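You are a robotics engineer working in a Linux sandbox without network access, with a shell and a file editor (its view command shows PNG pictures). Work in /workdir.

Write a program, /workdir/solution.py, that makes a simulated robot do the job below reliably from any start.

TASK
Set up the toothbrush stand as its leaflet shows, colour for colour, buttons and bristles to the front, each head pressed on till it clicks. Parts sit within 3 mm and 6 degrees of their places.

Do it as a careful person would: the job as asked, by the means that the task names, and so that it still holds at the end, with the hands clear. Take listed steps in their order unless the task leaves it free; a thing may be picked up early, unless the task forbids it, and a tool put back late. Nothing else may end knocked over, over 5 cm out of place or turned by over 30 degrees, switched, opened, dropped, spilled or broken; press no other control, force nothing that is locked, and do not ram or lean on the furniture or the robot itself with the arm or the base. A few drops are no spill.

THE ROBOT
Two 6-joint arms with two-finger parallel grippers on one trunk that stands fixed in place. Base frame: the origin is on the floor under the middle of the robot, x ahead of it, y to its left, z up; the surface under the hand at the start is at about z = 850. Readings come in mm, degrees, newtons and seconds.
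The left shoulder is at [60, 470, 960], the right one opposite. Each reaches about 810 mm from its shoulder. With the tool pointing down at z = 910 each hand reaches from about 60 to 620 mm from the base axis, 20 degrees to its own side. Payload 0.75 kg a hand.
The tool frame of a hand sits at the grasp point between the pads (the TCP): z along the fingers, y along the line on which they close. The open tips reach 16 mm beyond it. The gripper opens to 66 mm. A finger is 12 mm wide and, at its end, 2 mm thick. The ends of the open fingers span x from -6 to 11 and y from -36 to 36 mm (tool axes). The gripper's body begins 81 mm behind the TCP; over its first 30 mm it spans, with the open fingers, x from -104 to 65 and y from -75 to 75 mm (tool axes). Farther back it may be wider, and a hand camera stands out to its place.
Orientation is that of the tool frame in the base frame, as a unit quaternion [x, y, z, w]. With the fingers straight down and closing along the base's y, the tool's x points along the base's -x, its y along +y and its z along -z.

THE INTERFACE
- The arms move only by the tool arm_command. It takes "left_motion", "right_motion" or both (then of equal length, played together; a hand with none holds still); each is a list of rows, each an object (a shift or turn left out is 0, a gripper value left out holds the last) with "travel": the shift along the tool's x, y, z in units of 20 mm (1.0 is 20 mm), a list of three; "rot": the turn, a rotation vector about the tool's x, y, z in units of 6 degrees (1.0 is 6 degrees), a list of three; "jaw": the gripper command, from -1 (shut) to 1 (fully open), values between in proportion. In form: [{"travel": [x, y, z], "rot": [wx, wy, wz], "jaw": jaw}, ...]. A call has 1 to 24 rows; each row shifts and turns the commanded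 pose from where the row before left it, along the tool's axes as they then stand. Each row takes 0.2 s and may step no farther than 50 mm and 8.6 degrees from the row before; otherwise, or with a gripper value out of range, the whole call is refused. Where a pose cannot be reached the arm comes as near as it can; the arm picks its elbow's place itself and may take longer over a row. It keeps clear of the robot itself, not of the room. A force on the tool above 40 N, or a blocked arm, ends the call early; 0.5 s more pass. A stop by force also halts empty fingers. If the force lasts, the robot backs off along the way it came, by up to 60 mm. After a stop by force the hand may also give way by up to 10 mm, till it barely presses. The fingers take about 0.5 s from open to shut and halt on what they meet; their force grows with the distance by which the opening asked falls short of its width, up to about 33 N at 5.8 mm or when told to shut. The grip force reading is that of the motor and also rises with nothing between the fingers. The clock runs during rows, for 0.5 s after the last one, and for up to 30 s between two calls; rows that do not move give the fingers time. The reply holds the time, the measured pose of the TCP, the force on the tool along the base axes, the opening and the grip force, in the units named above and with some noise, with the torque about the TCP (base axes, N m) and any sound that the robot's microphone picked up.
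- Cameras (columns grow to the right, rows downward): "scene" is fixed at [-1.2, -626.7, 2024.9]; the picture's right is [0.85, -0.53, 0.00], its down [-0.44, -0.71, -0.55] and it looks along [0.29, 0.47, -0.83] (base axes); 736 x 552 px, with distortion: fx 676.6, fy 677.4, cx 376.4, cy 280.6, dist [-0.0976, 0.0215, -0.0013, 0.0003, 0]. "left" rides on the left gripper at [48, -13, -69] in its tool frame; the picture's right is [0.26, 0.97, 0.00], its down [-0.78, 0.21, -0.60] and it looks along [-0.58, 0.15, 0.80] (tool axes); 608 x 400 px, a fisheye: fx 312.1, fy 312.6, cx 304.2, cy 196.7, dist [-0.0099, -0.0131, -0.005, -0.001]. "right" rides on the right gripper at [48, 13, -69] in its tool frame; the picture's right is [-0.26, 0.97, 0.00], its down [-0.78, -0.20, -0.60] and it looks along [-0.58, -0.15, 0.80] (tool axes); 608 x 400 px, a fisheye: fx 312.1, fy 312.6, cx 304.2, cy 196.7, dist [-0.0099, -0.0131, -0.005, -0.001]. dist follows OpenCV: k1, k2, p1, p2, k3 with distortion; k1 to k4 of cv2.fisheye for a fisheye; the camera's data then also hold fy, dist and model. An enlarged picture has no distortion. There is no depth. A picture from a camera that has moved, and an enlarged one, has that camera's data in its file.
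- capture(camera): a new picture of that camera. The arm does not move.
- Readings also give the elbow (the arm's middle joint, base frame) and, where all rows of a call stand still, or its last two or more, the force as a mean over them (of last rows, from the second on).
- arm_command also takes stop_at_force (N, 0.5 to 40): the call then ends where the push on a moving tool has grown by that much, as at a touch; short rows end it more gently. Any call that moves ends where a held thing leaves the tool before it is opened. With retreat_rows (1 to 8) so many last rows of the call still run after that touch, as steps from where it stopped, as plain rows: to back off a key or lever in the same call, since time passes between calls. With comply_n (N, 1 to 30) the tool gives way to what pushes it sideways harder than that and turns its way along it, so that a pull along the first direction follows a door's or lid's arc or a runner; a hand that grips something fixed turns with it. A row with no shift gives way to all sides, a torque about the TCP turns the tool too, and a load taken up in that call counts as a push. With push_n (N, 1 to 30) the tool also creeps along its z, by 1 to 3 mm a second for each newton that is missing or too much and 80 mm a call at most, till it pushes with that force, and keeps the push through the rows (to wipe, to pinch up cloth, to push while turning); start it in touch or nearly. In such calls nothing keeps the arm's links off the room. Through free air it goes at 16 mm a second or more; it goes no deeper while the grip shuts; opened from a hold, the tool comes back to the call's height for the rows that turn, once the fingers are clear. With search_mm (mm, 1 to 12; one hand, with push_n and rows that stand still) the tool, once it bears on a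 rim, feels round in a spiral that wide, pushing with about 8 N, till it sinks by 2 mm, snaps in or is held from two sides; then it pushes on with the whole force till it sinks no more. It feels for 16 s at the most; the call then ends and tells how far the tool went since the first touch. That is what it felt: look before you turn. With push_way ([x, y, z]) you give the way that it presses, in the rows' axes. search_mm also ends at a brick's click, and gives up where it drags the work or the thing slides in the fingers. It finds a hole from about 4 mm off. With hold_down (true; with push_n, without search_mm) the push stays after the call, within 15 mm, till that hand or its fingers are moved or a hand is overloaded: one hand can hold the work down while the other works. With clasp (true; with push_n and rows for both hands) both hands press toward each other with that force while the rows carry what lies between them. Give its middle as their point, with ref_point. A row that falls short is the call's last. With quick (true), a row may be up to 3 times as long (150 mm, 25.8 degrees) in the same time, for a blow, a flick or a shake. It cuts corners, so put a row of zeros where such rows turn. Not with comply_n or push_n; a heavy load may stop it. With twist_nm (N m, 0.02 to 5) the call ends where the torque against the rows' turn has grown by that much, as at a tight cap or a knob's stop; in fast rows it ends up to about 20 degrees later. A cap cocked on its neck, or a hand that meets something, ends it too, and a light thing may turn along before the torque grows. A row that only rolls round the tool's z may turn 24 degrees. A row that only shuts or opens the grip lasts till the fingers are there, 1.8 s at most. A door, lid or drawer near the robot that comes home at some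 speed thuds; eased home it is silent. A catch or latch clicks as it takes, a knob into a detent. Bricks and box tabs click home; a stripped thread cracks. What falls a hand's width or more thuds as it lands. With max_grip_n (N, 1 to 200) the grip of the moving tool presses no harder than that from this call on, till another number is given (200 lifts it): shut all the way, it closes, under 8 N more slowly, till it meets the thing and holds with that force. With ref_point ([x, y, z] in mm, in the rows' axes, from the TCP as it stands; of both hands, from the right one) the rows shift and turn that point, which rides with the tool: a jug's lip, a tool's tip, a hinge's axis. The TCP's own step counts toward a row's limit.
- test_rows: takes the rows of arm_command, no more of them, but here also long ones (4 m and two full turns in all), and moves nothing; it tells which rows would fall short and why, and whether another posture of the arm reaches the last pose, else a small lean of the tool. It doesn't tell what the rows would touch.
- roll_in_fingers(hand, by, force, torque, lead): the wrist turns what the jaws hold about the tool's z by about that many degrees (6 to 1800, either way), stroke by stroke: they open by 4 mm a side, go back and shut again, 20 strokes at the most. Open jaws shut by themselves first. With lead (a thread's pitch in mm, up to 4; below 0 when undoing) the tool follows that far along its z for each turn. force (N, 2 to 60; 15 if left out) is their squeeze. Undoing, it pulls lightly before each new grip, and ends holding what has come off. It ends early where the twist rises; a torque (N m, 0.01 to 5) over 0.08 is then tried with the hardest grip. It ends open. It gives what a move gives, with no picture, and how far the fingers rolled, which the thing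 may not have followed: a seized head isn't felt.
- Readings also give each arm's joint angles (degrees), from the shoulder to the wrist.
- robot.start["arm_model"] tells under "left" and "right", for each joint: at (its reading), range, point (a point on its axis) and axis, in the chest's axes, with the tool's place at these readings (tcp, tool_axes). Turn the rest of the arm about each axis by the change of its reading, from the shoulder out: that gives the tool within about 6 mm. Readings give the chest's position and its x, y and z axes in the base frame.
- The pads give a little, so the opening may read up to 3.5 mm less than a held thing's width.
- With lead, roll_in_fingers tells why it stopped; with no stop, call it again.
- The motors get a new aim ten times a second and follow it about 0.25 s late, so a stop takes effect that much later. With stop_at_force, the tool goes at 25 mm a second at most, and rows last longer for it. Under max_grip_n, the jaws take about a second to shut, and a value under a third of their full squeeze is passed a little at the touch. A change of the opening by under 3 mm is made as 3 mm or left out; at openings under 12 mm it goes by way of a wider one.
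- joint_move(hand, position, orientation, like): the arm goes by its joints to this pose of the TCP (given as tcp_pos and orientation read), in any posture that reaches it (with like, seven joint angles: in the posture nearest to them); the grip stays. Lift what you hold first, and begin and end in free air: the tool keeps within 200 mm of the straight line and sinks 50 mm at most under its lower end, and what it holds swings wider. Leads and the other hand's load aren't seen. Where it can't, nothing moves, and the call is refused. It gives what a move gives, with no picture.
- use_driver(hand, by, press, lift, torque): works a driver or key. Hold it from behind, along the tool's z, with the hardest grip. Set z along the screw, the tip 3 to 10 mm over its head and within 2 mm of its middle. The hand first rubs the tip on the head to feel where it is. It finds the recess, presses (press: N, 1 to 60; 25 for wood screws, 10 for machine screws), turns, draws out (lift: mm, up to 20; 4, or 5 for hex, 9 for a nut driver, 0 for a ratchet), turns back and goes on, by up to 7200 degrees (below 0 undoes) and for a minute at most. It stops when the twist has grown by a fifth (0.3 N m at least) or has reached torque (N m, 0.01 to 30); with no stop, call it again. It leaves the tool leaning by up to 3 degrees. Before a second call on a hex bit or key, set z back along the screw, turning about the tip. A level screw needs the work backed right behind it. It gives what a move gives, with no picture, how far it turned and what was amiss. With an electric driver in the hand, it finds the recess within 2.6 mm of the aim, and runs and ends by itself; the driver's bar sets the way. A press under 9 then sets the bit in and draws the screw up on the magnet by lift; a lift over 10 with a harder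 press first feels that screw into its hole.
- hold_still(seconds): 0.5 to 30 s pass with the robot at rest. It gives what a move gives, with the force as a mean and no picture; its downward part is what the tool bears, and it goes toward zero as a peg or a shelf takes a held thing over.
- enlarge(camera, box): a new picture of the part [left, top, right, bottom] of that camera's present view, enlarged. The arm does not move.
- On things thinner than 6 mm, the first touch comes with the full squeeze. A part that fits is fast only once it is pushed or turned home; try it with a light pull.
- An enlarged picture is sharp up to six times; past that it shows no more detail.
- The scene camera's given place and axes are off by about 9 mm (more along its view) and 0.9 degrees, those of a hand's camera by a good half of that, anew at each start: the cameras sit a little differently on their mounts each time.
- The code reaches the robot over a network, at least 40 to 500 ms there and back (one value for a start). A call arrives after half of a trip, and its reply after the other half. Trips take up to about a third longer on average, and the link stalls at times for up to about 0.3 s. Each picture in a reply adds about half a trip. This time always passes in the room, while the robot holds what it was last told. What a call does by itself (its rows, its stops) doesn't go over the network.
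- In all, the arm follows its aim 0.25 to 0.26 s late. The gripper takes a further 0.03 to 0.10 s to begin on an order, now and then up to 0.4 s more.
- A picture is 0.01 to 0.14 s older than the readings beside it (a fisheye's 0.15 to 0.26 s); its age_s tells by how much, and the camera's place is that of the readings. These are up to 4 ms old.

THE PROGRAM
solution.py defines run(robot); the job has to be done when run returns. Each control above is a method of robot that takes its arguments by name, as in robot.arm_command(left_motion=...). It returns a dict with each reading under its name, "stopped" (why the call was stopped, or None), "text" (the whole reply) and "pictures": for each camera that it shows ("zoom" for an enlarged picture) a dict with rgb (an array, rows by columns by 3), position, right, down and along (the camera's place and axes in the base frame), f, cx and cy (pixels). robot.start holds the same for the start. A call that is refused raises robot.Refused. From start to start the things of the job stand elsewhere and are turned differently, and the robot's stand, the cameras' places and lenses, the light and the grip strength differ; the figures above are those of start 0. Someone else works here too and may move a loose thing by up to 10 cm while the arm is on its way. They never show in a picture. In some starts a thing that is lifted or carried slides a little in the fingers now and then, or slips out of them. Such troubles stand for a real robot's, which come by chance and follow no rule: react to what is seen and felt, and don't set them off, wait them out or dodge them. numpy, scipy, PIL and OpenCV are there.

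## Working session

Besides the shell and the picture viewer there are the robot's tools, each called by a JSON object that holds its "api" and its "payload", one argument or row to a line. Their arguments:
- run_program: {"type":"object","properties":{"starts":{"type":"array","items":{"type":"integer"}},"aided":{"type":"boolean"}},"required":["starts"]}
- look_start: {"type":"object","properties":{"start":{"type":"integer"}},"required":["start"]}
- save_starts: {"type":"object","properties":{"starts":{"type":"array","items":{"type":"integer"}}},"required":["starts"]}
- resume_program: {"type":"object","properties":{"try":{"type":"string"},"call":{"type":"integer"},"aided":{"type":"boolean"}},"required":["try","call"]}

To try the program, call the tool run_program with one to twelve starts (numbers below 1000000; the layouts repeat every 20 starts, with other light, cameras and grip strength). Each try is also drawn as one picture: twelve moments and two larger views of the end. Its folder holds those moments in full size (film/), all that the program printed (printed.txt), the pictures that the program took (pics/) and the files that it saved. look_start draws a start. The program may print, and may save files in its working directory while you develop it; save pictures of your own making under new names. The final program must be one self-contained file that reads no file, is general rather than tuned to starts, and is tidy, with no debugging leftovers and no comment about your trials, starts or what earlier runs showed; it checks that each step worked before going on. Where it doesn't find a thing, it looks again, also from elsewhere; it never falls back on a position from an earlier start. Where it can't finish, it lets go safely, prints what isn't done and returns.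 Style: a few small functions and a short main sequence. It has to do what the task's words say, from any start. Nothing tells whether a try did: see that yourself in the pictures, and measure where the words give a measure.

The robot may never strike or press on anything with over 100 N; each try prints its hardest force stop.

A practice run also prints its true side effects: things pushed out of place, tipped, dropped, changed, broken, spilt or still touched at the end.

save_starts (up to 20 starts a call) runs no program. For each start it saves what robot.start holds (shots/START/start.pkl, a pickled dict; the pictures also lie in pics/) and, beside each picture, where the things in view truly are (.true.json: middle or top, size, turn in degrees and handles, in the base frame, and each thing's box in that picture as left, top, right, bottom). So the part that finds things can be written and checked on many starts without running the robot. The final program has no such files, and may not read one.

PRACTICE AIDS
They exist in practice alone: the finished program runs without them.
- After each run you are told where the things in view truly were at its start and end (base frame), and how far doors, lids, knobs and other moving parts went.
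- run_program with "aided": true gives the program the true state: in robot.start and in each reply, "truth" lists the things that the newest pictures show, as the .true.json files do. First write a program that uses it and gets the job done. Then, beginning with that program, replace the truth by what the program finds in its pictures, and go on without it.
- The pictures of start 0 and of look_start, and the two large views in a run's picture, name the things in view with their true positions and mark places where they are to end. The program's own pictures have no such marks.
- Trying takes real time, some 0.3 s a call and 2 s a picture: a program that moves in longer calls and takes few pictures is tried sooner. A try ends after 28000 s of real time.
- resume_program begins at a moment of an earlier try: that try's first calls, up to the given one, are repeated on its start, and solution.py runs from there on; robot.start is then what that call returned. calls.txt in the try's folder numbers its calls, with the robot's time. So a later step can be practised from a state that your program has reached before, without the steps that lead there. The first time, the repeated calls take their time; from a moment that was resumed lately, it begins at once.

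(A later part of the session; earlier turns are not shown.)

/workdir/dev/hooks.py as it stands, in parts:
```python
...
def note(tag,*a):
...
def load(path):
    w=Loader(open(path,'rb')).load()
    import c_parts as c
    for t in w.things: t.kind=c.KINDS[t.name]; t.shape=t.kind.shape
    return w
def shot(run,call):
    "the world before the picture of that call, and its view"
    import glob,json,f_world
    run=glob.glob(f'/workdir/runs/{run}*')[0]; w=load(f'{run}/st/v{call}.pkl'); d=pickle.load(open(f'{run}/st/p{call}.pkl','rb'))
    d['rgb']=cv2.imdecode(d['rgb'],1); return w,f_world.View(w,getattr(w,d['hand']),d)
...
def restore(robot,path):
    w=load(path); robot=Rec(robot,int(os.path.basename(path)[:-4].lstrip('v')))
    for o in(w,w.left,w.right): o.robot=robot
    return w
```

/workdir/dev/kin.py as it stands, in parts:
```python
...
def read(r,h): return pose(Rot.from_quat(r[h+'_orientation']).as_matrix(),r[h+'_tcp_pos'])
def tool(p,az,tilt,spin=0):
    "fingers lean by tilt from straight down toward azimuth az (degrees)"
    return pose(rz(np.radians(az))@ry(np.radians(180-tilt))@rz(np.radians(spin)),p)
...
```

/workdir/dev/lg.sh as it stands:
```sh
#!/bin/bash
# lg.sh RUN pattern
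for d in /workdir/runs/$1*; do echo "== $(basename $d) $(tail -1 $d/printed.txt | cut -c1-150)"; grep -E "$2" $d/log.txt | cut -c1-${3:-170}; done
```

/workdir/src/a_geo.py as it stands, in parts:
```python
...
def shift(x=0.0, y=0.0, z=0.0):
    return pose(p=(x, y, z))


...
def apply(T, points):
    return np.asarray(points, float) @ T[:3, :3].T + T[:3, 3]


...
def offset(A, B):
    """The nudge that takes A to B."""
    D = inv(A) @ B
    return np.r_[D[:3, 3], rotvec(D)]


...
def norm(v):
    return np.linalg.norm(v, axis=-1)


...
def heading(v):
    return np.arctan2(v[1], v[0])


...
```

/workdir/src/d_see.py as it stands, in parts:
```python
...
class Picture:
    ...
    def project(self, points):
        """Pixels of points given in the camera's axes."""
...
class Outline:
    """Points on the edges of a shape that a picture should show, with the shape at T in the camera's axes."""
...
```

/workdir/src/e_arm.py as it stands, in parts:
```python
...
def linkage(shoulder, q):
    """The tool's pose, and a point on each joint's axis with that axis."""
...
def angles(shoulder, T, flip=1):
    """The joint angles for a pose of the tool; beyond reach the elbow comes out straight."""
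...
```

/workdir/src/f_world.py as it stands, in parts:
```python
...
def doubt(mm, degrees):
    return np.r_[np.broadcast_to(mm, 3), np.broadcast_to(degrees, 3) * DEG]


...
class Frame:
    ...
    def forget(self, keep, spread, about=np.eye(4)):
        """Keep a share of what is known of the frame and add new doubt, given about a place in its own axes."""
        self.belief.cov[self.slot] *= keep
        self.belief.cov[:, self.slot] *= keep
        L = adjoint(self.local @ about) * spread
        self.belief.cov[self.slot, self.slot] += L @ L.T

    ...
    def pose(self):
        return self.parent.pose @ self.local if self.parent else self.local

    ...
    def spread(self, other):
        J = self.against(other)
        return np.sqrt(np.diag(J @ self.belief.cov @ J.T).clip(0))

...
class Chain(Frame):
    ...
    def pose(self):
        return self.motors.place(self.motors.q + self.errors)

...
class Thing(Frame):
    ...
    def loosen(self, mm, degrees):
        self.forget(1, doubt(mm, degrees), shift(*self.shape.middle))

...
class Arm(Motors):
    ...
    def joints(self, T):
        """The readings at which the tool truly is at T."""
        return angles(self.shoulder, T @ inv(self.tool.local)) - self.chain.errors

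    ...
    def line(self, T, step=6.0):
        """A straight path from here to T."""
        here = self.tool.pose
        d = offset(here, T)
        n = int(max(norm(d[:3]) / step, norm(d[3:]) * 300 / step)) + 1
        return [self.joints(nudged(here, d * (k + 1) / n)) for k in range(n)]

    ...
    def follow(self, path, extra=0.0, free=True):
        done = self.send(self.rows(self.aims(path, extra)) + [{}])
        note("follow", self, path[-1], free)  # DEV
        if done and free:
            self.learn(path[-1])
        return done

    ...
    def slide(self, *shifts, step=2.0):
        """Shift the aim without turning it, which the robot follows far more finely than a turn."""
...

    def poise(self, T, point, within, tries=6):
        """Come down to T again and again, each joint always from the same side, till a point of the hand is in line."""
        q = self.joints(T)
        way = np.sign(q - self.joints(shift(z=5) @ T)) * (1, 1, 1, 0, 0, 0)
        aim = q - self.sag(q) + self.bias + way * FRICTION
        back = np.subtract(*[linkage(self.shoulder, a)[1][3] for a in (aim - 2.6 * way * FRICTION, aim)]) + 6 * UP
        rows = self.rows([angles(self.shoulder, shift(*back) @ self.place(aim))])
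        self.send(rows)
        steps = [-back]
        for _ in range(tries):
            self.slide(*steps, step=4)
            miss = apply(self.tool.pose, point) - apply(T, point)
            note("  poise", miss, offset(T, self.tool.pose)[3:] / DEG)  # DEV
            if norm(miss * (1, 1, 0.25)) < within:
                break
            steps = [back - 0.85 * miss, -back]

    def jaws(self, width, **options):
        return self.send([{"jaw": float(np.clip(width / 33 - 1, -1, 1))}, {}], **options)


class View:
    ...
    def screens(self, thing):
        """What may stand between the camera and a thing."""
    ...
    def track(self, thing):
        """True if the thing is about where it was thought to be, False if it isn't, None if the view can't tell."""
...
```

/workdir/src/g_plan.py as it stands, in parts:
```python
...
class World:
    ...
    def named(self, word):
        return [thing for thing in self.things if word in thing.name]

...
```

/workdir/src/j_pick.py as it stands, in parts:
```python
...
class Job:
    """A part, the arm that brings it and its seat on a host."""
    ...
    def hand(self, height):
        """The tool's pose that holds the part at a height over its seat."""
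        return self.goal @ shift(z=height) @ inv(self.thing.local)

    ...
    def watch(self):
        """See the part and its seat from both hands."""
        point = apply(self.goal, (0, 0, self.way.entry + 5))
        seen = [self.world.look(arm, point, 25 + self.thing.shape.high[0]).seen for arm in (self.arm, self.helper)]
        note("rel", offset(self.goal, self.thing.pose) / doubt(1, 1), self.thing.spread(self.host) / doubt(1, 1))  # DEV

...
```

{"api": "resume_program", "payload": {
  "try": "035_start4",
  "call": 159
}}

```text
start 4: the program ran to its end; ended at 554 s after 83 calls; force stops 0; side effects: teeth handle pink is still touched; picture: runs/036_start4/film.png
truly, at the start (base frame, mm): toothbrush stand base middle [444.0, -1.0, 869.0], turned 111.0 degrees; brush holder bar middle [360.0, 281.0, 864.0], turned -89.0 degrees; white toothbrush handle middle [434.0, 273.0, 937.0], turned -64.0 degrees; blue ring middle [512.0, 206.0, 865.0], turned -89.0 degrees; bristle cover middle [397.0, -409.0, 867.0], turned -27.0 degrees; black toothbrush handle middle [436.0, 205.0, 937.0], turned -119.0 degrees; yellow ring middle [509.0, 342.0, 865.0], turned -89.0 degrees; bristle cover middle [545.0, -213.0, 867.0], turned -149.0 degrees; pink toothbrush handle middle [433.0, 341.0, 937.0], turned -79.0 degrees; green ring middle [510.0, 274.0, 865.0], turned -89.0 degrees; bristle cover middle [457.0, -405.0, 867.0], turned -172.0 degrees; rinse cup middle [453.0, -223.0, 895.0], turned -54.0 degrees; mint toothpaste tube middle [568.0, -333.0, 917.0], turned -144.0 degrees; purple floss box middle [496.0, -360.0, 879.0], turned 26.0 degrees; sonic brush head middle [373.0, -231.0, 893.0], turned -107.0 degrees; sonic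 brush head middle [376.0, -292.0, 893.0], turned -72.0 degrees
truly, at the end (base frame, mm): toothbrush stand base middle [406.0, -13.0, 869.0], turned -86.0 degrees; brush holder bar middle [434.0, -12.0, 881.0], turned -86.0 degrees; white toothbrush handle middle [434.0, 273.0, 937.0], turned -64.0 degrees; blue ring middle [512.0, 206.0, 865.0], turned -89.0 degrees; bristle cover middle [397.0, -409.0, 867.0], turned -27.0 degrees; black toothbrush handle middle [436.0, 205.0, 937.0], turned -119.0 degrees; yellow ring middle [509.0, 342.0, 865.0], turned -89.0 degrees; bristle cover middle [545.0, -213.0, 867.0], turned -149.0 degrees; pink toothbrush handle middle [439.0, -75.0, 976.0], turned -70.0 degrees; green ring middle [510.0, 274.0, 865.0], turned -89.0 degrees; bristle cover middle [457.0, -405.0, 867.0], turned -172.0 degrees; rinse cup middle [453.0, -223.0, 895.0], turned -54.0 degrees; mint toothpaste tube middle [568.0, -333.0, 917.0], turned -144.0 degrees; purple floss box middle [496.0, -360.0, 879.0], turned 26.0 degrees; sonic brush head middle [373.0, -231.0, 893.0], turned -107.0 degrees; sonic brush head middle [376.0, -292.0, 893.0], turned -72.0 degrees
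```

```bash
cd /workdir; dev/lg.sh 036 "X|rel|!!|rest" 420
```

```text
== 036_start4 
[161] rel [-2.3 -0.6 23.2 -0.3  0.7 -1.2] [0.2 0.2 0.2 0.2 0.2 1.2]
[161] X surprise [-2.2 -0.5 -0.2 -0.2  0.9 -1.3] in grip [-2.  -0.5 -0.  -0.3  0.9 -1.2] tool [ 0.7 -0.7 -0.1  0.1  0.1  0.1]
[167] X start [ 1.3  0.6 22.6  0.5 -0.5 -0.4]
[168] X clock: 420.4 | left_tcp_pos: [442.5, -75.6, 958.4] | left_orientation: [0.589, 0.672, -0.286, 0.346] | left_force: [3.8, -3.8, 7.2] | left_mean force: [0.19, -0.25, 6.01] | left_wrist_torque: [-0.09, 0.05, -0.07] | left_gripper_width: 26.9 | left_gripper_force: 25.4 | left_joint angles: [47.4, 39.4, 0.0, 65.4, 47.3, 36.9, -64.1] | left_elbow: [219.9, 296.0, 1153.9] | right_tcp_pos: [312.7, -107.7, 999.6] | ri
[168] X after [ 6.   4.6 18.8  1.8 -2.5 -0.2] [ 3.8 -3.8  7.2]
[169] rest [-0.4 -0.1  0.2]
[171] rel [ 5.4  4.  19.1  2.  -2.1 -1.6] [0.1 0.2 0.2 0.2 0.2 1.4]
[171] X surprise [-0.7 -0.1  0.2  0.3  0.4 -1.6] in grip [-0.6  0.1  0.2  0.2  0.4 -1.6] tool [ 0.7 -0.9 -0.2  0.1  0.   0.1]
[174] rel [ 5.3  5.3 34.7  2.4 -1.9 -1.2] [0.2 0.3 0.2 0.2 0.2 1.6]
[174] X surprise [-0.3 -0.4  0.9  0.1  0.1  0.3] in grip [-0.  -0.1  0.6  0.1 -0.1  0.2] tool [ 0.5 -1.2 -0.5 -0.1  0.2  0. ]
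[180] rel [-0.7 -0.2 23.2  0.1  0.3 -0.7] [0.1 0.2 0.2 0.2 0.2 1.7]
[180] X surprise [ 0.   0.5 -0.8  0.1 -0.  -0.6] in grip [-0.3  0.2 -0.3  0.   0.1 -0.4] tool [ 0.7 -1.  -0.   0.   0.   0.2]
[186] X start [-0.   2.  21.7 -0.1  0.1  0.1]
[187] !! arm_command stopped in row 4 (left hand): it sank and bears again, or is held from two sides; the commanded pose is now the measured one
[187] X clock: 447.9 | left_tcp_pos: [441.4, -74.9, 941.0] | left_orientation: [0.572, 0.689, -0.291, 0.337] | left_force: [-0.3, 0.5, -0.2] | left_mean force: [0.81, -0.72, 2.38] | left_wrist_torque: [0.14, 0.01, 0.1] | left_gripper_width: 26.9 | left_gripper_force: 26.3 | left_joint angles: [47.5, 40.3, 0.0, 66.9, 48.7, 35.2, -63.2] | left_elbow: [222.1, 292.8, 1149.9] | right_tcp_pos: [312.6, -107.4, 999.7] | righ
[187] X after [ 4.2  1.3  1.7  0.1 -1.8  0. ] [-0.3  0.5 -0.2]
[188] rest [ 0.1 -0.   0.2]
[190] rel [ 0.3 -0.1  1.5 -0.4  0.8  0.1] [0.4 0.2 0.4 0.2 0.3 2. ]
[190] X surprise [-3.9 -1.2 -0.2 -0.5  2.7  0.1] in grip [-3.9 -0.7  0.1 -0.4  2.8  0. ] tool [ 1.  -1.4 -0.1 -0.  -0.1  0.1]
[193] rel [-0.2  0.7 29.3 -0.6  2.   0.4] [0.1 0.2 0.2 0.2 0.2 1.9]
[193] X surprise [-0.   0.3  0.7  0.1  1.  -0. ] in grip [-0.3  0.   0.6 -0.   0.7  0.1] tool [ 0.5 -1.1  0.3 -0.   0.1  0.2]
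[197] rel [ 0.4 -0.8 23.6 -0.1  0.5 -0.6] [0.1 0.2 0.2 0.2 0.1 1.9]
[197] X surprise [-0.3  0.   0.1 -0.2  0.3 -0.3] in grip [-0.3  0.1  0.1 -0.1  0.4 -0.3] tool [ 0.6 -1.1  0.3  0.   0.1  0.2]
[198] X start [-0.4 -2.5 22.3  0.  -0.1  0.2]
[199] !! arm_command stopped in row 4 (left hand): it sank and bears again, or is held from two sides; the commanded pose is now the measured one
[199] X clock: 466.3 | left_tcp_pos: [439.3, -74.4, 940.5] | left_orientation: [0.563, 0.673, -0.304, 0.372] | left_force: [-1.5, 1.8, 0.9] | left_mean force: [2.11, -1.35, 1.82] | left_wrist_torque: [-0.11, -0.12, 0.03] | left_gripper_width: 26.9 | left_gripper_force: 25.9 | left_joint angles: [47.5, 38.8, 0.0, 72.4, 61.2, 30.3, -76.6] | left_elbow: [218.1, 296.9, 1156.1] | right_tcp_pos: [312.5, -107.4, 999.7] | ri
[199] X after [ 4.9  0.7  2.2  1.4 -2.3  0.2] [-1.5  1.8  0.9]
[200] rest [ 0.1 -0.1  0.8]
[202] rel [ 2.3  2.   2.7  0.7 -1.1 -0.4] [0.5 0.2 0.5 0.2 0.4 2.2]
[202] X surprise [-2.7  1.2 -0.2 -0.8  1.3 -0.4] in grip [-2.1 -0.8  0.  -0.6  1.4  0. ] tool [ 1.   1.   0.   0.4 -0.1  0.3]
[205] rel [ 0.9 -0.  30.7  0.8  1.1 -0.5] [0.1 0.3 0.2 0.2 0.2 1.7]
[205] X surprise [-1.6 -1.9  1.   0.4  2.1 -0.1] in grip [-2.   0.3  0.8  0.4  2.  -0.6] tool [ 0.7 -1.2  0.1 -0.1  0.  -0. ]
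[208] rel [-1.   0.2 22.7  0.   1.1 -0.3] [0.1 0.2 0.2 0.2 0.1 1.7]
[208] X surprise [-0.3  0.5 -1.7 -0.   0.9 -0.3] in grip [-0.7 -0.2 -1.1 -0.2  1.  -0. ] tool [ 0.9 -0.7  0.7  0.1 -0.1  0.2]
[214] X start [-1.9 -0.1 22.4  0.1 -0.  -0.1]
[215] X clock: 503.2 | left_tcp_pos: [444.0, -74.6, 956.8] | left_orientation: [0.54, 0.667, -0.318, 0.404] | left_force: [1.5, 0.2, 8.0] | left_mean force: [0.01, -0.06, 6.09] | left_wrist_torque: [0.17, 0.0, -0.07] | left_gripper_width: 26.9 | left_gripper_force: 25.8 | left_joint angles: [47.2, 37.4, 0.0, 74.4, 70.6, 27.9, -84.3] | left_elbow: [215.9, 302.1, 1161.9] | right_tcp_pos: [312.4, -107.3, 999.7] | right_
[215] X after [ 6.1  6.3 18.2  1.6 -2.4  1.4] [1.5 0.2 8. ]
[216] rest [ 0.2 -0.3  0.9]
[218] rel [ 3.8  5.3 19.8  0.9  0.   3. ] [0.1 0.3 0.2 0.2 0.2 1.8]
[218] X surprise [-2.9 -0.8  0.9 -0.4  2.6  1.5] in grip [-2.8 -0.7 -0.1 -0.3  2.5  1.5] tool [ 0.1 -0.6  0.2  0.2  0.   0.1]
[221] rel [ 3.5  4.7 31.6  1.   0.1  1.7] [0.1 0.3 0.2 0.2 0.2 1.8]
[221] X surprise [-0.3  0.4  0.9  0.2 -0.1 -1.1] in grip [ 0.3  0.6  0.7  0.2 -0.1 -1.1] tool [ 0.2 -0.8 -0.4  0.2  0.1  0.1]
[229] rel [ 0.2  0.6 24.2 -0.2  0.6  0.5] [0.1 0.2 0.2 0.1 0.2 1.8]
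[229] X surprise [-0.4 -0.3 -1.1 -0.2  0.9  0.3] in grip [-1.  -0.2 -0.6 -0.2  0.9  0.3] tool [ 0.3 -1.   0.3  0.1  0.   0.1]
[232] X start [ 2.   0.4 21.6  0.1  0.2  0.1]
[233] X clock: 542.0 | left_tcp_pos: [441.2, -73.3, 954.4] | left_orientation: [0.546, 0.642, -0.348, 0.409] | left_force: [-0.6, -0.9, 6.9] | left_mean force: [-0.57, 0.77, 6.01] | left_wrist_torque: [-0.12, 0.15, 0.06] | left_gripper_width: 26.9 | left_gripper_force: 26.4 | left_joint angles: [46.0, 38.1, 0.0, 75.5, 80.2, 31.6, -94.9] | left_elbow: [220.9, 302.9, 1159.2] | right_tcp_pos: [312.4, -107.3, 999.8] | ri
[233] X after [ 5.   2.  16.8  0.8 -2.3 -1. ] [-0.6 -0.9  6.9]
[234] rest [ 0.3 -0.3  1.1]
[236] rel [10.6  2.1 19.1  0.3 -6.5  0.9] [0.1 0.2 0.2 0.2 0.2 1.7]
[236] X surprise [ 5.  -0.1  1.1 -0.5 -3.9  2. ] in grip [ 5.6 -0.4  1.3 -0.5 -3.8  2. ] tool [ 0.7 -0.7 -0.2  0.1 -0.1  0.2]
[239] rel [10.8  0.6 26.7 -0.1 -6.3 -2. ] [0.1 0.2 0.2 0.1 0.2 1.7]
[239] X surprise [ 0.2  0.1  1.1 -0.  -0.1 -2.8] in grip [ 0.1  0.5  1.1  0.  -0.2 -2.9] tool [ 0.6 -1.  -0.2  0.1 -0.   0.1]
```

```bash
cd /workdir; grep " X " runs/034_start4/log.txt | cut -c1-260
python - <<'E'
import sys,pickle; sys.path[:0]=['/workdir/dev','/workdir/src']
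import hooks
from j_pick import *
np.set_printoptions(precision=2,suppress=True,linewidth=200)
f=open('runs/035_start4/log.pkl','rb'); L=[]
while 1:
    try: L.append(pickle.load(f))
    except EOFError: break
sh=np.array([60,470,960.]); last=None
for i,(n,kw,d) in enumerate(L):
    c=92+i
    if 157<=c<=186 and 'left_motion' in kw:
        T=pose(Rotation.from_quat(d['left_orientation']).as_matrix(),d['left_tcp_pos']); q=angles(sh,T)/DEG
        tr=np.array([r.get('travel',[0,0,0]) for r in kw['left_motion']])*20@T[:3,:3].T
        print(c,len(tr),'cmd',tr.sum(0),'exc',np.cumsum(tr,0)[np.abs(np.cumsum(tr,0)[:,2]).argmax()],'p',T[:3,3],'q',q)
E
```

```text
[104] X down [-0.2 -0.5 -5.4] [-0.2 -0.4 -3.3] [ 0.3 -0.5 -3.5] [-0.6  0.7 -5.6] [-0.2 -0.1 -3.4] [ 0.5 -0.2 -4. ] [-0.4  0.5 -5.4] [ 0.2 -0.8 -1.8] [-0.4  0.4 -4.1] [-0.4  0.5 -3.9]
[114] X x [-0.1 -0.1 -2.4] [ 0.   0.  -0.2] [-0.1 -0.3 -2.3] [-0.2 -0.2 -0.3] [ 0.  -0.2 -1.4] [ 0.9 -0.4 -0.6] [ 0.6 -0.3  0.4] [ 1.4  0.6 -0.6] [ 1.1 -1.1  0.3] [ 1.4  1.  -0.5]
[124] X y [ 0.2 -0.1  0.2] [ 0.3  0.3 -0.1] [ 0.2 -0.1  0.1] [ 0.6  0.8 -1. ] [ 0.   0.2 -0.2] [ 0.2  1.  -1.8] [ 0.1  0.7 -0.9] [-0.1  1.8 -2.8] [ 0.3  0.4 -0.1] [-0.3  0.7 -2. ]
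[129] X down [ 0.   0.3 -1.9] [ 0.3 -0.2  0. ] [ 0.1  0.  -2.3] [-0.4  0.7 -2.6] [ 0.2  0.3 -2.1]
[141] X down [-0.5  1.  -4.2] [ 0.2 -0.6 -3.2] [ 0.2 -0.2 -4.2] [-0.2  0.4 -4.4] [-0.2  0.4 -3.8] [-0.1  0.3 -4.2] [ 0.1 -0.5 -4.7] [-0.3  0.6 -2.3] [ 0.5 -0.8 -4.5] [-0.3  0.5 -4.3]
[151] X x [-0.2 -0.5 -1. ] [-0.1 -0.4 -1.8] [ 0.  -0.3 -0.1] [ 0.4 -0.2 -1.5] [ 0.9  0.9 -0.7] [ 0.5  0.1 -0.5] [ 1.   0.  -0.8] [ 0.8  0.2 -0.1] [1.7 0.1 0.7] [ 0.2 -0.2  0.1]
[161] X y [ 0.5  0.4 -0.2] [ 0.1 -0.5  0.1] [1.6 0.6 0.1] [-0.6  0.8 -1.6] [-0.3  0.7 -1. ] [ 0.2  1.5 -2. ] [ 0.2  0.4 -0.7] [ 0.2  1.2 -1.3] [-0.1  0.6 -0.8] [ 0.2  1.  -0.2]
[166] X down [ 0.2  0.4 -1.3] [-0.1  1.1 -1.9] [ 0.3  0.8 -0.6] [ 0.1 -0.3 -0.9] [-0.2  0.5 -1.5]
157 2 cmd [ 3.21 -0.67  8.41] exc [ 3.21 -0.67  8.41] p [439.5 -71.6 963.2] q [-47.13  39.8   61.88 -41.9   42.63  57.87]
160 1 cmd [-2.96  1.69 15.05] exc [-2.96  1.69 15.05] p [436.8 -68.5 963.2] q [-47.12  39.86  60.8  -39.57  45.18  54.93]
161 8 cmd [  1.83  -1.94 -26.13] exc [  1.83  -1.94 -26.13] p [439.4 -72.3 960.3] q [-47.1   40.24  61.59 -42.13  42.87  58.24]
162 15 cmd [ 0.45 -0.36  0.19] exc [-1.32  1.47 26.34] p [439.3 -72.2 958.6] q [-47.13  40.39  61.53 -41.87  42.95  57.97]
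163 15 cmd [ 0.69 -0.73  1.64] exc [-1.17  1.17 27.78] p [441.  -73.7 962.7] q [-47.11  40.62  60.41 -41.4   43.44  57.38]
164 15 cmd [-1.04  0.78 -1.78] exc [-2.83  2.69 24.36] p [438.9 -71.8 960.3] q [-47.1   40.13  61.75 -42.13  42.94  58.24]
165 15 cmd [ 0.94 -0.83  0.17] exc [-0.86  1.06 26.31] p [439.9 -72.7 961.3] q [-47.08  40.43  61.   -41.8   43.34  57.88]
166 7 cmd [ -0.17   0.08 -10.74] exc [ -0.17   0.08 -10.74] p [440.7 -74.1 958.7] q [-47.03  40.54  61.84 -43.69  41.98  59.79]
167 5 cmd [ 0.33 -0.32 13.99] exc [ 0.33 -0.32 13.99] p [439.9 -72.2 958.4] q [-47.04  40.44  61.59 -42.36  42.84  58.33]
170 1 cmd [-3.46  2.92 22.89] exc [-3.46  2.92 22.89] p [437.  -66.1 959.4] q [-46.99  39.92  61.12 -39.22  45.41  55.44]
171 8 cmd [  1.93  -1.95 -26.12] exc [  1.93  -1.95 -26.12] p [440.3 -69.4 960.4] q [-46.96  39.93  61.87 -41.37  43.08  58.15]
172 15 cmd [-1.24 -2.33  0.13] exc [-3.22 -0.39 26.25] p [440.7 -70.6 961.7] q [-47.08  40.04  61.43 -40.91  43.08  57.5 ]
173 15 cmd [-1.71 -1.3  -0.94] exc [-3.7   0.66 25.18] p [439.2 -72.1 959.4] q [-47.29  40.17  61.65 -41.1   42.68  57.73]
174 15 cmd [-0.45 -0.01  1.02] exc [-2.44  1.95 27.14] p [438.8 -72.3 960.8] q [-47.34  40.07  61.55 -40.94  42.79  57.49]
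175 7 cmd [ -0.12   0.1  -10.21] exc [ -0.12   0.1  -10.21] p [439.4 -73.7 958. ] q [-47.35  40.22  62.24 -42.35  41.57  58.9 ]
176 5 cmd [ 0.3  -0.36 13.99] exc [ 0.3  -0.36 13.99] p [438.5 -72.1 957.8] q [-47.3   40.32  61.58 -41.11  42.93  57.57]
179 1 cmd [ 1.46  5.13 22.69] exc [ 1.46  5.13 22.69] p [436.1 -65.9 961.3] q [-47.38  40.13  59.54 -36.09  47.04  52.64]
180 8 cmd [  2.03  -2.14 -26.19] exc [  2.03  -2.14 -26.19] p [440.  -69.1 960. ] q [-47.32  40.23  60.53 -38.09  44.29  55.28]
181 15 cmd [-1.22 -2.    0.58] exc [-3.3   0.13 26.77] p [440.5 -70.3 961.8] q [-47.43  40.33  59.99 -37.57  44.39  54.57]
182 15 cmd [-1.79 -0.96 -0.91] exc [-3.86  1.15 25.28] p [438.4 -72.2 959.9] q [-47.71  40.51  60.   -37.55  44.23  54.56]
183 15 cmd [0.03 0.56 0.72] exc [-2.05  2.7  26.9 ] p [438.9 -71.7 961.8] q [-47.66  40.32  60.01 -37.44  44.25  54.32]
184 15 cmd [-0.45  0.25 -0.9 ] exc [-2.45  2.29 25.3 ] p [438.  -71.  960.1] q [-47.67  40.27  60.32 -37.46  44.28  54.39]
185 15 cmd [ 0.51 -0.58  0.51] exc [-1.54  1.51 26.7 ] p [437.9 -72.7 961.9] q [-47.8   40.43  59.75 -37.22  44.44  54.05]
186 7 cmd [ -0.16   0.12 -11.17] exc [ -0.16   0.12 -11.17] p [438.4 -74.  958.1] q [-47.8   40.52  60.75 -38.73  42.91  55.59]
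```

```bash
cd /workdir; python - <<'E'
import re
s=open('src/f_world.py').read()
a=s.index("    def poise(self"); b=s.index("    def jaws(self")
s=s[:a]+'''    def slope(self, T):
        """The way up from T, per mm of height, along which waist, shoulder and elbow each keep their direction."""
        q = self.joints(T)
        d = np.subtract(*[linkage(self.shoulder, a)[1][3] for a in (q - np.array([0.2, 0.45, 0.9, 0, 0, 0]) * DEG, q)])
        return d / d[2]

'''+s[b:]
open('src/f_world.py','w').write(s)
E
cat > solution.py <<'E'
import os; os.environ['OMP_NUM_THREADS']=os.environ['OPENBLAS_NUM_THREADS']='1'
import sys; sys.path[:0]=['/workdir/dev','/workdir/src']
import hooks,pickle
from j_pick import *
def run(robot):
    w=hooks.restore(robot,'/workdir/runs/035_start4/st/v159.pkl'); arm=w.left
    t=arm.held; j=Job(w,arm,t,w.named('bar')[0],shift(65))
    def watch():
        arm.tool.forget(0.7,doubt(0.8,0.3)); t.loosen(0.3,(1.0,1.0,0.1)); a=t.local.copy(); b=t.pose.copy(); j.watch()
        note('Y','surprise',offset(b,t.pose)/doubt(1,1),'in grip',offset(a,t.local)/doubt(1,1),'tool',offset(np.eye(4),arm.tool.local)/doubt(1,1))
    def rel():
        d=t.pose[:3,3]-apply(j.goal,(0,0,18)); return d
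    R=rz(-arm.q[0])
    watch()
    for trial in range(12):
        up=arm.slope(j.hand(18))
        arm.follow(arm.line(shift(*22*up)@j.hand(18)))
        if trial: watch()
        arm.follow(arm.line(shift(*13*up)@j.hand(18),3))
        watch(); tr=[R@rel()]
        for h in (9,5.5,2.5):
            arm.slide(h*up-rel()); tr.append(R@rel())
        arm.slide(-0*up-rel()); tr.append(R@rel())
        for k in range(3):
            arm.slide(-2*UP); tr.append(R@rel())
            if rel()[2]<-2.5: break
        note('X',trial,'IN ' if rel()[2]<-2.2 else 'out',*tr,'tilt',offset(j.goal,t.pose)[3:5]/DEG)
        arm.follow(arm.line(shift(z=8-rel()[2])@arm.tool.pose))
    note('X',R@up)
E
```

```text
(no output)
```

{"api": "resume_program", "payload": {
  "try": "035_start4",
  "call": 159
}}

```text
start 4: the program ran to its end; ended at 612 s after 154 calls; force stops 0; side effects: teeth handle pink is still touched; picture: runs/037_start4/film.png
truly, at the start (base frame, mm): toothbrush stand base middle [444.0, -1.0, 869.0], turned 111.0 degrees; brush holder bar middle [360.0, 281.0, 864.0], turned -89.0 degrees; white toothbrush handle middle [434.0, 273.0, 937.0], turned -64.0 degrees; blue ring middle [512.0, 206.0, 865.0], turned -89.0 degrees; bristle cover middle [397.0, -409.0, 867.0], turned -27.0 degrees; black toothbrush handle middle [436.0, 205.0, 937.0], turned -119.0 degrees; yellow ring middle [509.0, 342.0, 865.0], turned -89.0 degrees; bristle cover middle [545.0, -213.0, 867.0], turned -149.0 degrees; pink toothbrush handle middle [433.0, 341.0, 937.0], turned -79.0 degrees; green ring middle [510.0, 274.0, 865.0], turned -89.0 degrees; bristle cover middle [457.0, -405.0, 867.0], turned -172.0 degrees; rinse cup middle [453.0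, -223.0, 895.0], turned -54.0 degrees; mint toothpaste tube middle [568.0, -333.0, 917.0], turned -144.0 degrees; purple floss box middle [496.0, -360.0, 879.0], turned 26.0 degrees; sonic brush head middle [373.0, -231.0, 893.0], turned -107.0 degrees; sonic brush head middle [376.0, -292.0, 893.0], turned -72.0 degrees
truly, at the end (base frame, mm): toothbrush stand base middle [406.0, -13.0, 869.0], turned -86.0 degrees; brush holder bar middle [434.0, -10.0, 881.0], turned -86.0 degrees; white toothbrush handle middle [434.0, 273.0, 937.0], turned -64.0 degrees; blue ring middle [512.0, 206.0, 865.0], turned -89.0 degrees; bristle cover middle [397.0, -409.0, 867.0], turned -27.0 degrees; black toothbrush handle middle [436.0, 205.0, 937.0], turned -119.0 degrees; yellow ring middle [509.0, 342.0, 865.0], turned -89.0 degrees; bristle cover middle [545.0, -213.0, 867.0], turned -149.0 degrees; pink toothbrush handle middle [438.0, -73.0, 978.0], turned -74.0 degrees; green ring middle [510.0, 274.0, 865.0], turned -89.0 degrees; bristle cover middle [457.0, -405.0, 867.0], turned -172.0 degrees; rinse cup middle [453.0, -223.0, 895.0], turned -54.0 degrees; mint toothpaste tube middle [568.0, -333.0, 917.0], turned -144.0 degrees; purple floss box middle [496.0, -360.0, 879.0], turned 26.0 degrees; sonic brush head middle [373.0, -231.0, 893.0], turned -107.0 degrees; sonic brush head middle [376.0, -292.0, 893.0], turned -72.0 degrees
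```

```bash
cd /workdir; dev/lg.sh 037 "X|!!|rest" 220; dev/lg.sh 037 " Y " 120
```

```text
== 037_start4 
[172] X 0 IN  [-0.  -2.8 11.9] [-1.  -2.6  9.2] [-0.1 -0.6  9.9] [ 1.4 -0.1  8.6] [-1.1 -0.1 -0.6] [-0.6 -0.1 -0.4] [-0.9 -0.1 -2.3] [-0.4 -0.1 -2.2] tilt [ 0.6 -1.3]
[184] X 1 IN  [ 0.1 -4.9 18.8] [-0.4 -2.3  8.9] [-0.  -1.8  5.5] [ 0.7 -1.   2. ] [-0.5  0.3 -1. ] [-0.4  0.5 -2.8] tilt [ 0.1 -0.4]
[197] X 2 IN  [-0.7 -4.  18.6] [-0.1 -2.2  8.3] [ 0.4 -1.6  6.1] [-0.7 -0.3  2.1] [0.2 0.  0.9] [ 0.   0.7 -2.1] [ 0.8  0.5 -3.3] tilt [ 0.3 -0.2]
[209] X 3 IN  [ 0.9 -4.1 17.3] [-0.6 -2.3 10.1] [-0.6 -1.4  6.6] [ 0.1 -0.9  6.4] [ 1.1 -0.1  0.2] [ 0.2  0.4 -2.5] tilt [ 0.9 -0.9]
[222] X 4 IN  [ 0.6 -3.  19.6] [-0.6 -1.9  9.1] [ 0.3 -1.   6.2] [ 0.  -0.6  1.8] [-0.8  0.  -0.7] [-0.   0.6 -1.8] [-0.1  0.8 -4.2] tilt [ 0.5 -0.2]
[235] X 5 IN  [ 1.3 -2.9 17.2] [-0.4 -3.   6.4] [-0.5 -2.7  5.7] [ 0.  -1.   4.9] [ 1.  -0.3  0.3] [ 0.8 -0.1 -1.9] [ 0.6  0.2 -4.8] tilt [ 0.5 -0.8]
[248] X 6 IN  [ 1.1 -2.4 18.5] [-0.7 -2.8  8.8] [-0.3 -2.7  6.7] [-0.  -3.4  2.8] [ 0.8 -0.6  1.6] [-0.1 -0.5 -1.1] [ 0.2  0.4 -3.2] tilt [ 0.5 -0.3]
[261] X 7 IN  [ 1.5 -3.4 21.7] [-0.1 -4.1  8.8] [ 0.  -2.   6.1] [-1.2 -0.5  2.3] [-0.4 -0.  -1. ] [ 0.3  0.8 -2.5] [ 0.4  0.8 -2.8] tilt [ 0.4 -0.5]
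[273] X 8 IN  [ 0.4 -2.2 18.1] [-1.  -1.4  9.7] [-0.2 -1.5  4.9] [ 0.3 -0.3  3.7] [-0.9  0.  -1. ] [-0.9  0.2 -3.8] tilt [0.5 0.5]
[287] X 9 IN  [ 0.9 -4.8 17.8] [-0.1 -2.8  9.4] [ 0.7 -1.9  9.7] [-0.9 -0.3  1.8] [-1.2  0.8 -0.8] [-0.4  0.8 -0.6] [-0.5  1.2 -2.4] [-0.7  1.4 -5.7] tilt [ 0.4 -1.1]
[299] X 10 IN  [-0.2 -2.7 16.9] [ 0.9 -2.1 13.4] [-0.3 -1.2  4. ] [-0.1 -0.8  3.4] [0.4 0.2 0.5] [ 0.   0.7 -3. ] tilt [ 0.6 -0.4]
[312] X 11 IN  [-0.3 -3.9 16.3] [-0.4 -4.2 13.3] [ 0.7 -1.8 10.7] [-0.8 -0.7  1.7] [-0.8  0.5 -0.7] [ 0.2  0.5 -0.5] [-0.7  0.6 -3.4] tilt [ 0.7 -0.7]
[313] X [-0.  -0.2  1. ]
== 037_start4 
[161] Y surprise [-2.1 -0.5 -0.1 -0.2  0.8 -0.4] in grip [-1.8 -0.6 -0.1 -0.3  0.8 -0.3] tool [ 0.6 -0.7 -0.2  0.1  0.1 
[165] Y surprise [-0.3 -0.2  0.1  0.1 -0.2 -0.2] in grip [-0.  -0.  -0.   0.1 -0.2 -0.2] tool [ 0.7 -0.8 -0.4  0.1  0.1 
[176] Y surprise [ 0.5  0.  -0.   0.2 -0.1 -0.3] in grip [ 0.3  0.1  0.2  0.  -0.2 -0.2] tool [ 0.5 -1.   0.   0.   0.2 
[179] Y surprise [-0.4 -0.5 -0.4 -0.1  0.1  0.1] in grip [-0.5 -0.2 -0.3 -0.1  0.3 -0.1] tool [ 0.7 -1.1  0.  -0.1  0.1 
[188] Y surprise [ 0.1 -0.   0.7  0.1 -0.1 -0. ] in grip [ 0.2  0.1  0.7  0.1 -0.2 -0.1] tool [ 0.7 -1.2 -0.1 -0.1  0.1 
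[191] Y surprise [-0.  -0.3 -0.6  0.   0.  -0.1] in grip [-0.3 -0.2 -0.6 -0.   0.1 -0.1] tool [ 0.7 -1.3 -0.  -0.1  0.  
[201] Y surprise [-0.1 -0.4  0.3  0.   0.1 -0.2] in grip [ 0.  -0.4  0.4  0.  -0.  -0.2] tool [ 0.7 -1.2  0.1 -0.2  0.1 
[204] Y surprise [-0.2  0.1 -0.6  0.1 -0.1 -0. ] in grip [-0.4  0.5 -0.3  0.1  0.  -0.1] tool [ 0.8 -1.6  0.3 -0.2  0.1 
[213] Y surprise [ 0.7  0.1  0.6  0.1 -0.4  0.2] in grip [ 0.8  0.2  0.3  0.1 -0.5  0.2] tool [ 0.6 -1.6  0.1 -0.2  0.1 
[216] Y surprise [-0.5 -0.2 -0.9 -0.1  0.3 -0.1] in grip [-0.8 -0.3 -0.6 -0.2  0.4 -0.1] tool [ 0.7 -1.5  0.4 -0.3 -0.  
[226] Y surprise [ 0.3  0.2  0.9 -0.  -0.2 -0.1] in grip [ 0.5  0.1  0.7  0.  -0.3 -0.1] tool [ 0.6 -1.3  0.1 -0.2  0.1 
[229] Y surprise [ 0.8  0.3 -1.2  0.2 -0.5 -0.1] in grip [ 0.7  0.6 -0.9  0.1 -0.4 -0.1] tool [ 0.8 -1.6  0.3 -0.3  0.  
[239] Y surprise [-1.2 -0.2  0.2 -0.1  0.6 -0. ] in grip [-0.9 -0.1  0.  -0.1  0.6 -0. ] tool [ 0.8 -1.5  0.  -0.2  0.1 
[242] Y surprise [ 0.1 -0.1 -0.1 -0.1  0.2 -0.2] in grip [-0.2 -0.2 -0.  -0.1  0.2 -0.2] tool [ 0.6 -1.4  0.3 -0.2  0.1 
[252] Y surprise [ 0.7  0.4  0.8  0.1 -0.8 -0.1] in grip [ 1.   0.1  1.   0.2 -0.8 -0. ] tool [ 0.8 -0.9  0.2 -0.1  0.1 
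[255] Y surprise [-0.3 -0.2 -0.7 -0.1  0.2 -0. ] in grip [-0.6 -0.2 -0.4 -0.2  0.3 -0. ] tool [ 0.9 -1.   0.5 -0.1 -0.  
[265] Y surprise [ 0.2 -0.7  0.4 -0.1  0.1 -0. ] in grip [ 0.4 -0.9  0.  -0.1 -0.1  0. ] tool [ 0.6 -0.7  0.2 -0.1  0.1 
[268] Y surprise [-0.8  0.5 -0.8  0.1  0.5 -0. ] in grip [-1.   0.7 -0.7  0.1  0.6 -0. ] tool [ 0.7 -1.   0.3 -0.1  0.  
[277] Y surprise [ 0.1  0.3  0.7 -0.  -0.   0. ] in grip [ 0.2  0.1  0.3  0.  -0.1  0. ] tool [ 0.3 -0.7  0.1 -0.1  0.1 
[280] Y surprise [ 0.4 -0.  -0.9  0.  -0.4 -0.1] in grip [ 0.6  0.2 -0.5  0.  -0.4 -0. ] tool [ 0.8 -0.8  0.2  0.   0.1 
[291] Y surprise [-0.2 -0.1  0.9 -0.   0.3  0. ] in grip [ 0.  -0.2  0.5 -0.   0.1  0. ] tool [ 0.4 -0.7 -0.   0.   0.2 
[294] Y surprise [ 0.  -0.3  0.   0.1  0.2  0.1] in grip [-0.2  0.1 -0.4 -0.   0.1 -0. ] tool [-0.1 -1.2 -0.1 -0.1  0.3 
[303] Y surprise [-0.1  0.   0.2 -0.1 -0.  -0.1] in grip [ 0.  -0.1  0.7 -0.   0.  -0.1] tool [ 0.4 -1.  -0.  -0.1  0.2 
[306] Y surprise [-0.4 -0.  -0.6 -0.   0.3 -0. ] in grip [-0.6 -0.1 -0.5 -0.   0.3 -0. ] tool [ 0.3 -1.   0.2 -0.1  0.1 
```

```bash
cd /workdir; export OMP_NUM_THREADS=1 OPENBLAS_NUM_THREADS=1; cat > tmp/h2.py <<'E'
import sys; sys.path[:0]=['/workdir/dev','/workdir/src']
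import hooks
from j_pick import *
ims=[]
for c in (135,136,140,153):
    w,v=hooks.shot('035',c); t=w.named('pink handle')[0]
    print(c,heading(t.pose[:,0])/DEG,t.spread(None)/doubt(1,1),end=' '); v.track(t); print(heading(t.pose[:,0])/DEG,t.spread(None)[5]/DEG)
    P=apply(inv(v.pose)@t.pose,[(0,-14,98)])[0]; u=v.picture.project(P); r=v.picture.focal[0]*30/norm(P); k=200/r
    M=np.array([[k,0,200-k*u[0]],[0,k,200-k*u[1]]]); im=cv2.warpAffine(v.picture.rgb[...,::-1],M,(400,400),flags=cv2.INTER_CUBIC); im2=im.copy()
    o=Outline(t.shape,inv(v.pose)@t.pose,v.picture,v.screens(t),900)
    for p in o.pixels: cv2.circle(im2,tuple((M@[*p,1]).round().astype(int)),1,(0,255,0),-1)
    ims.append(np.vstack([im,im2]))
cv2.imwrite('tmp/m.png',np.hstack(ims))
E
python tmp/h2.py
```

```text
135 -77.22706574558238 [0.7 0.8 0.4 0.1 0.1 1.3] -77.41627311202184 1.0525567719241877
136 -77.44435831290285 [0.7 0.8 0.4 0.1 0.1 1. ] -77.62548094028494 0.7211297713227462
140 -79.03015635557855 [0.7 0.8 0.4 0.1 0.1 0.9] -79.25456699604003 0.820821064494588
153 -86.457356702204 [0.9 0.9 0.6 0.2 0.3 1.4] -85.39709586123963 0.939885152154894
```

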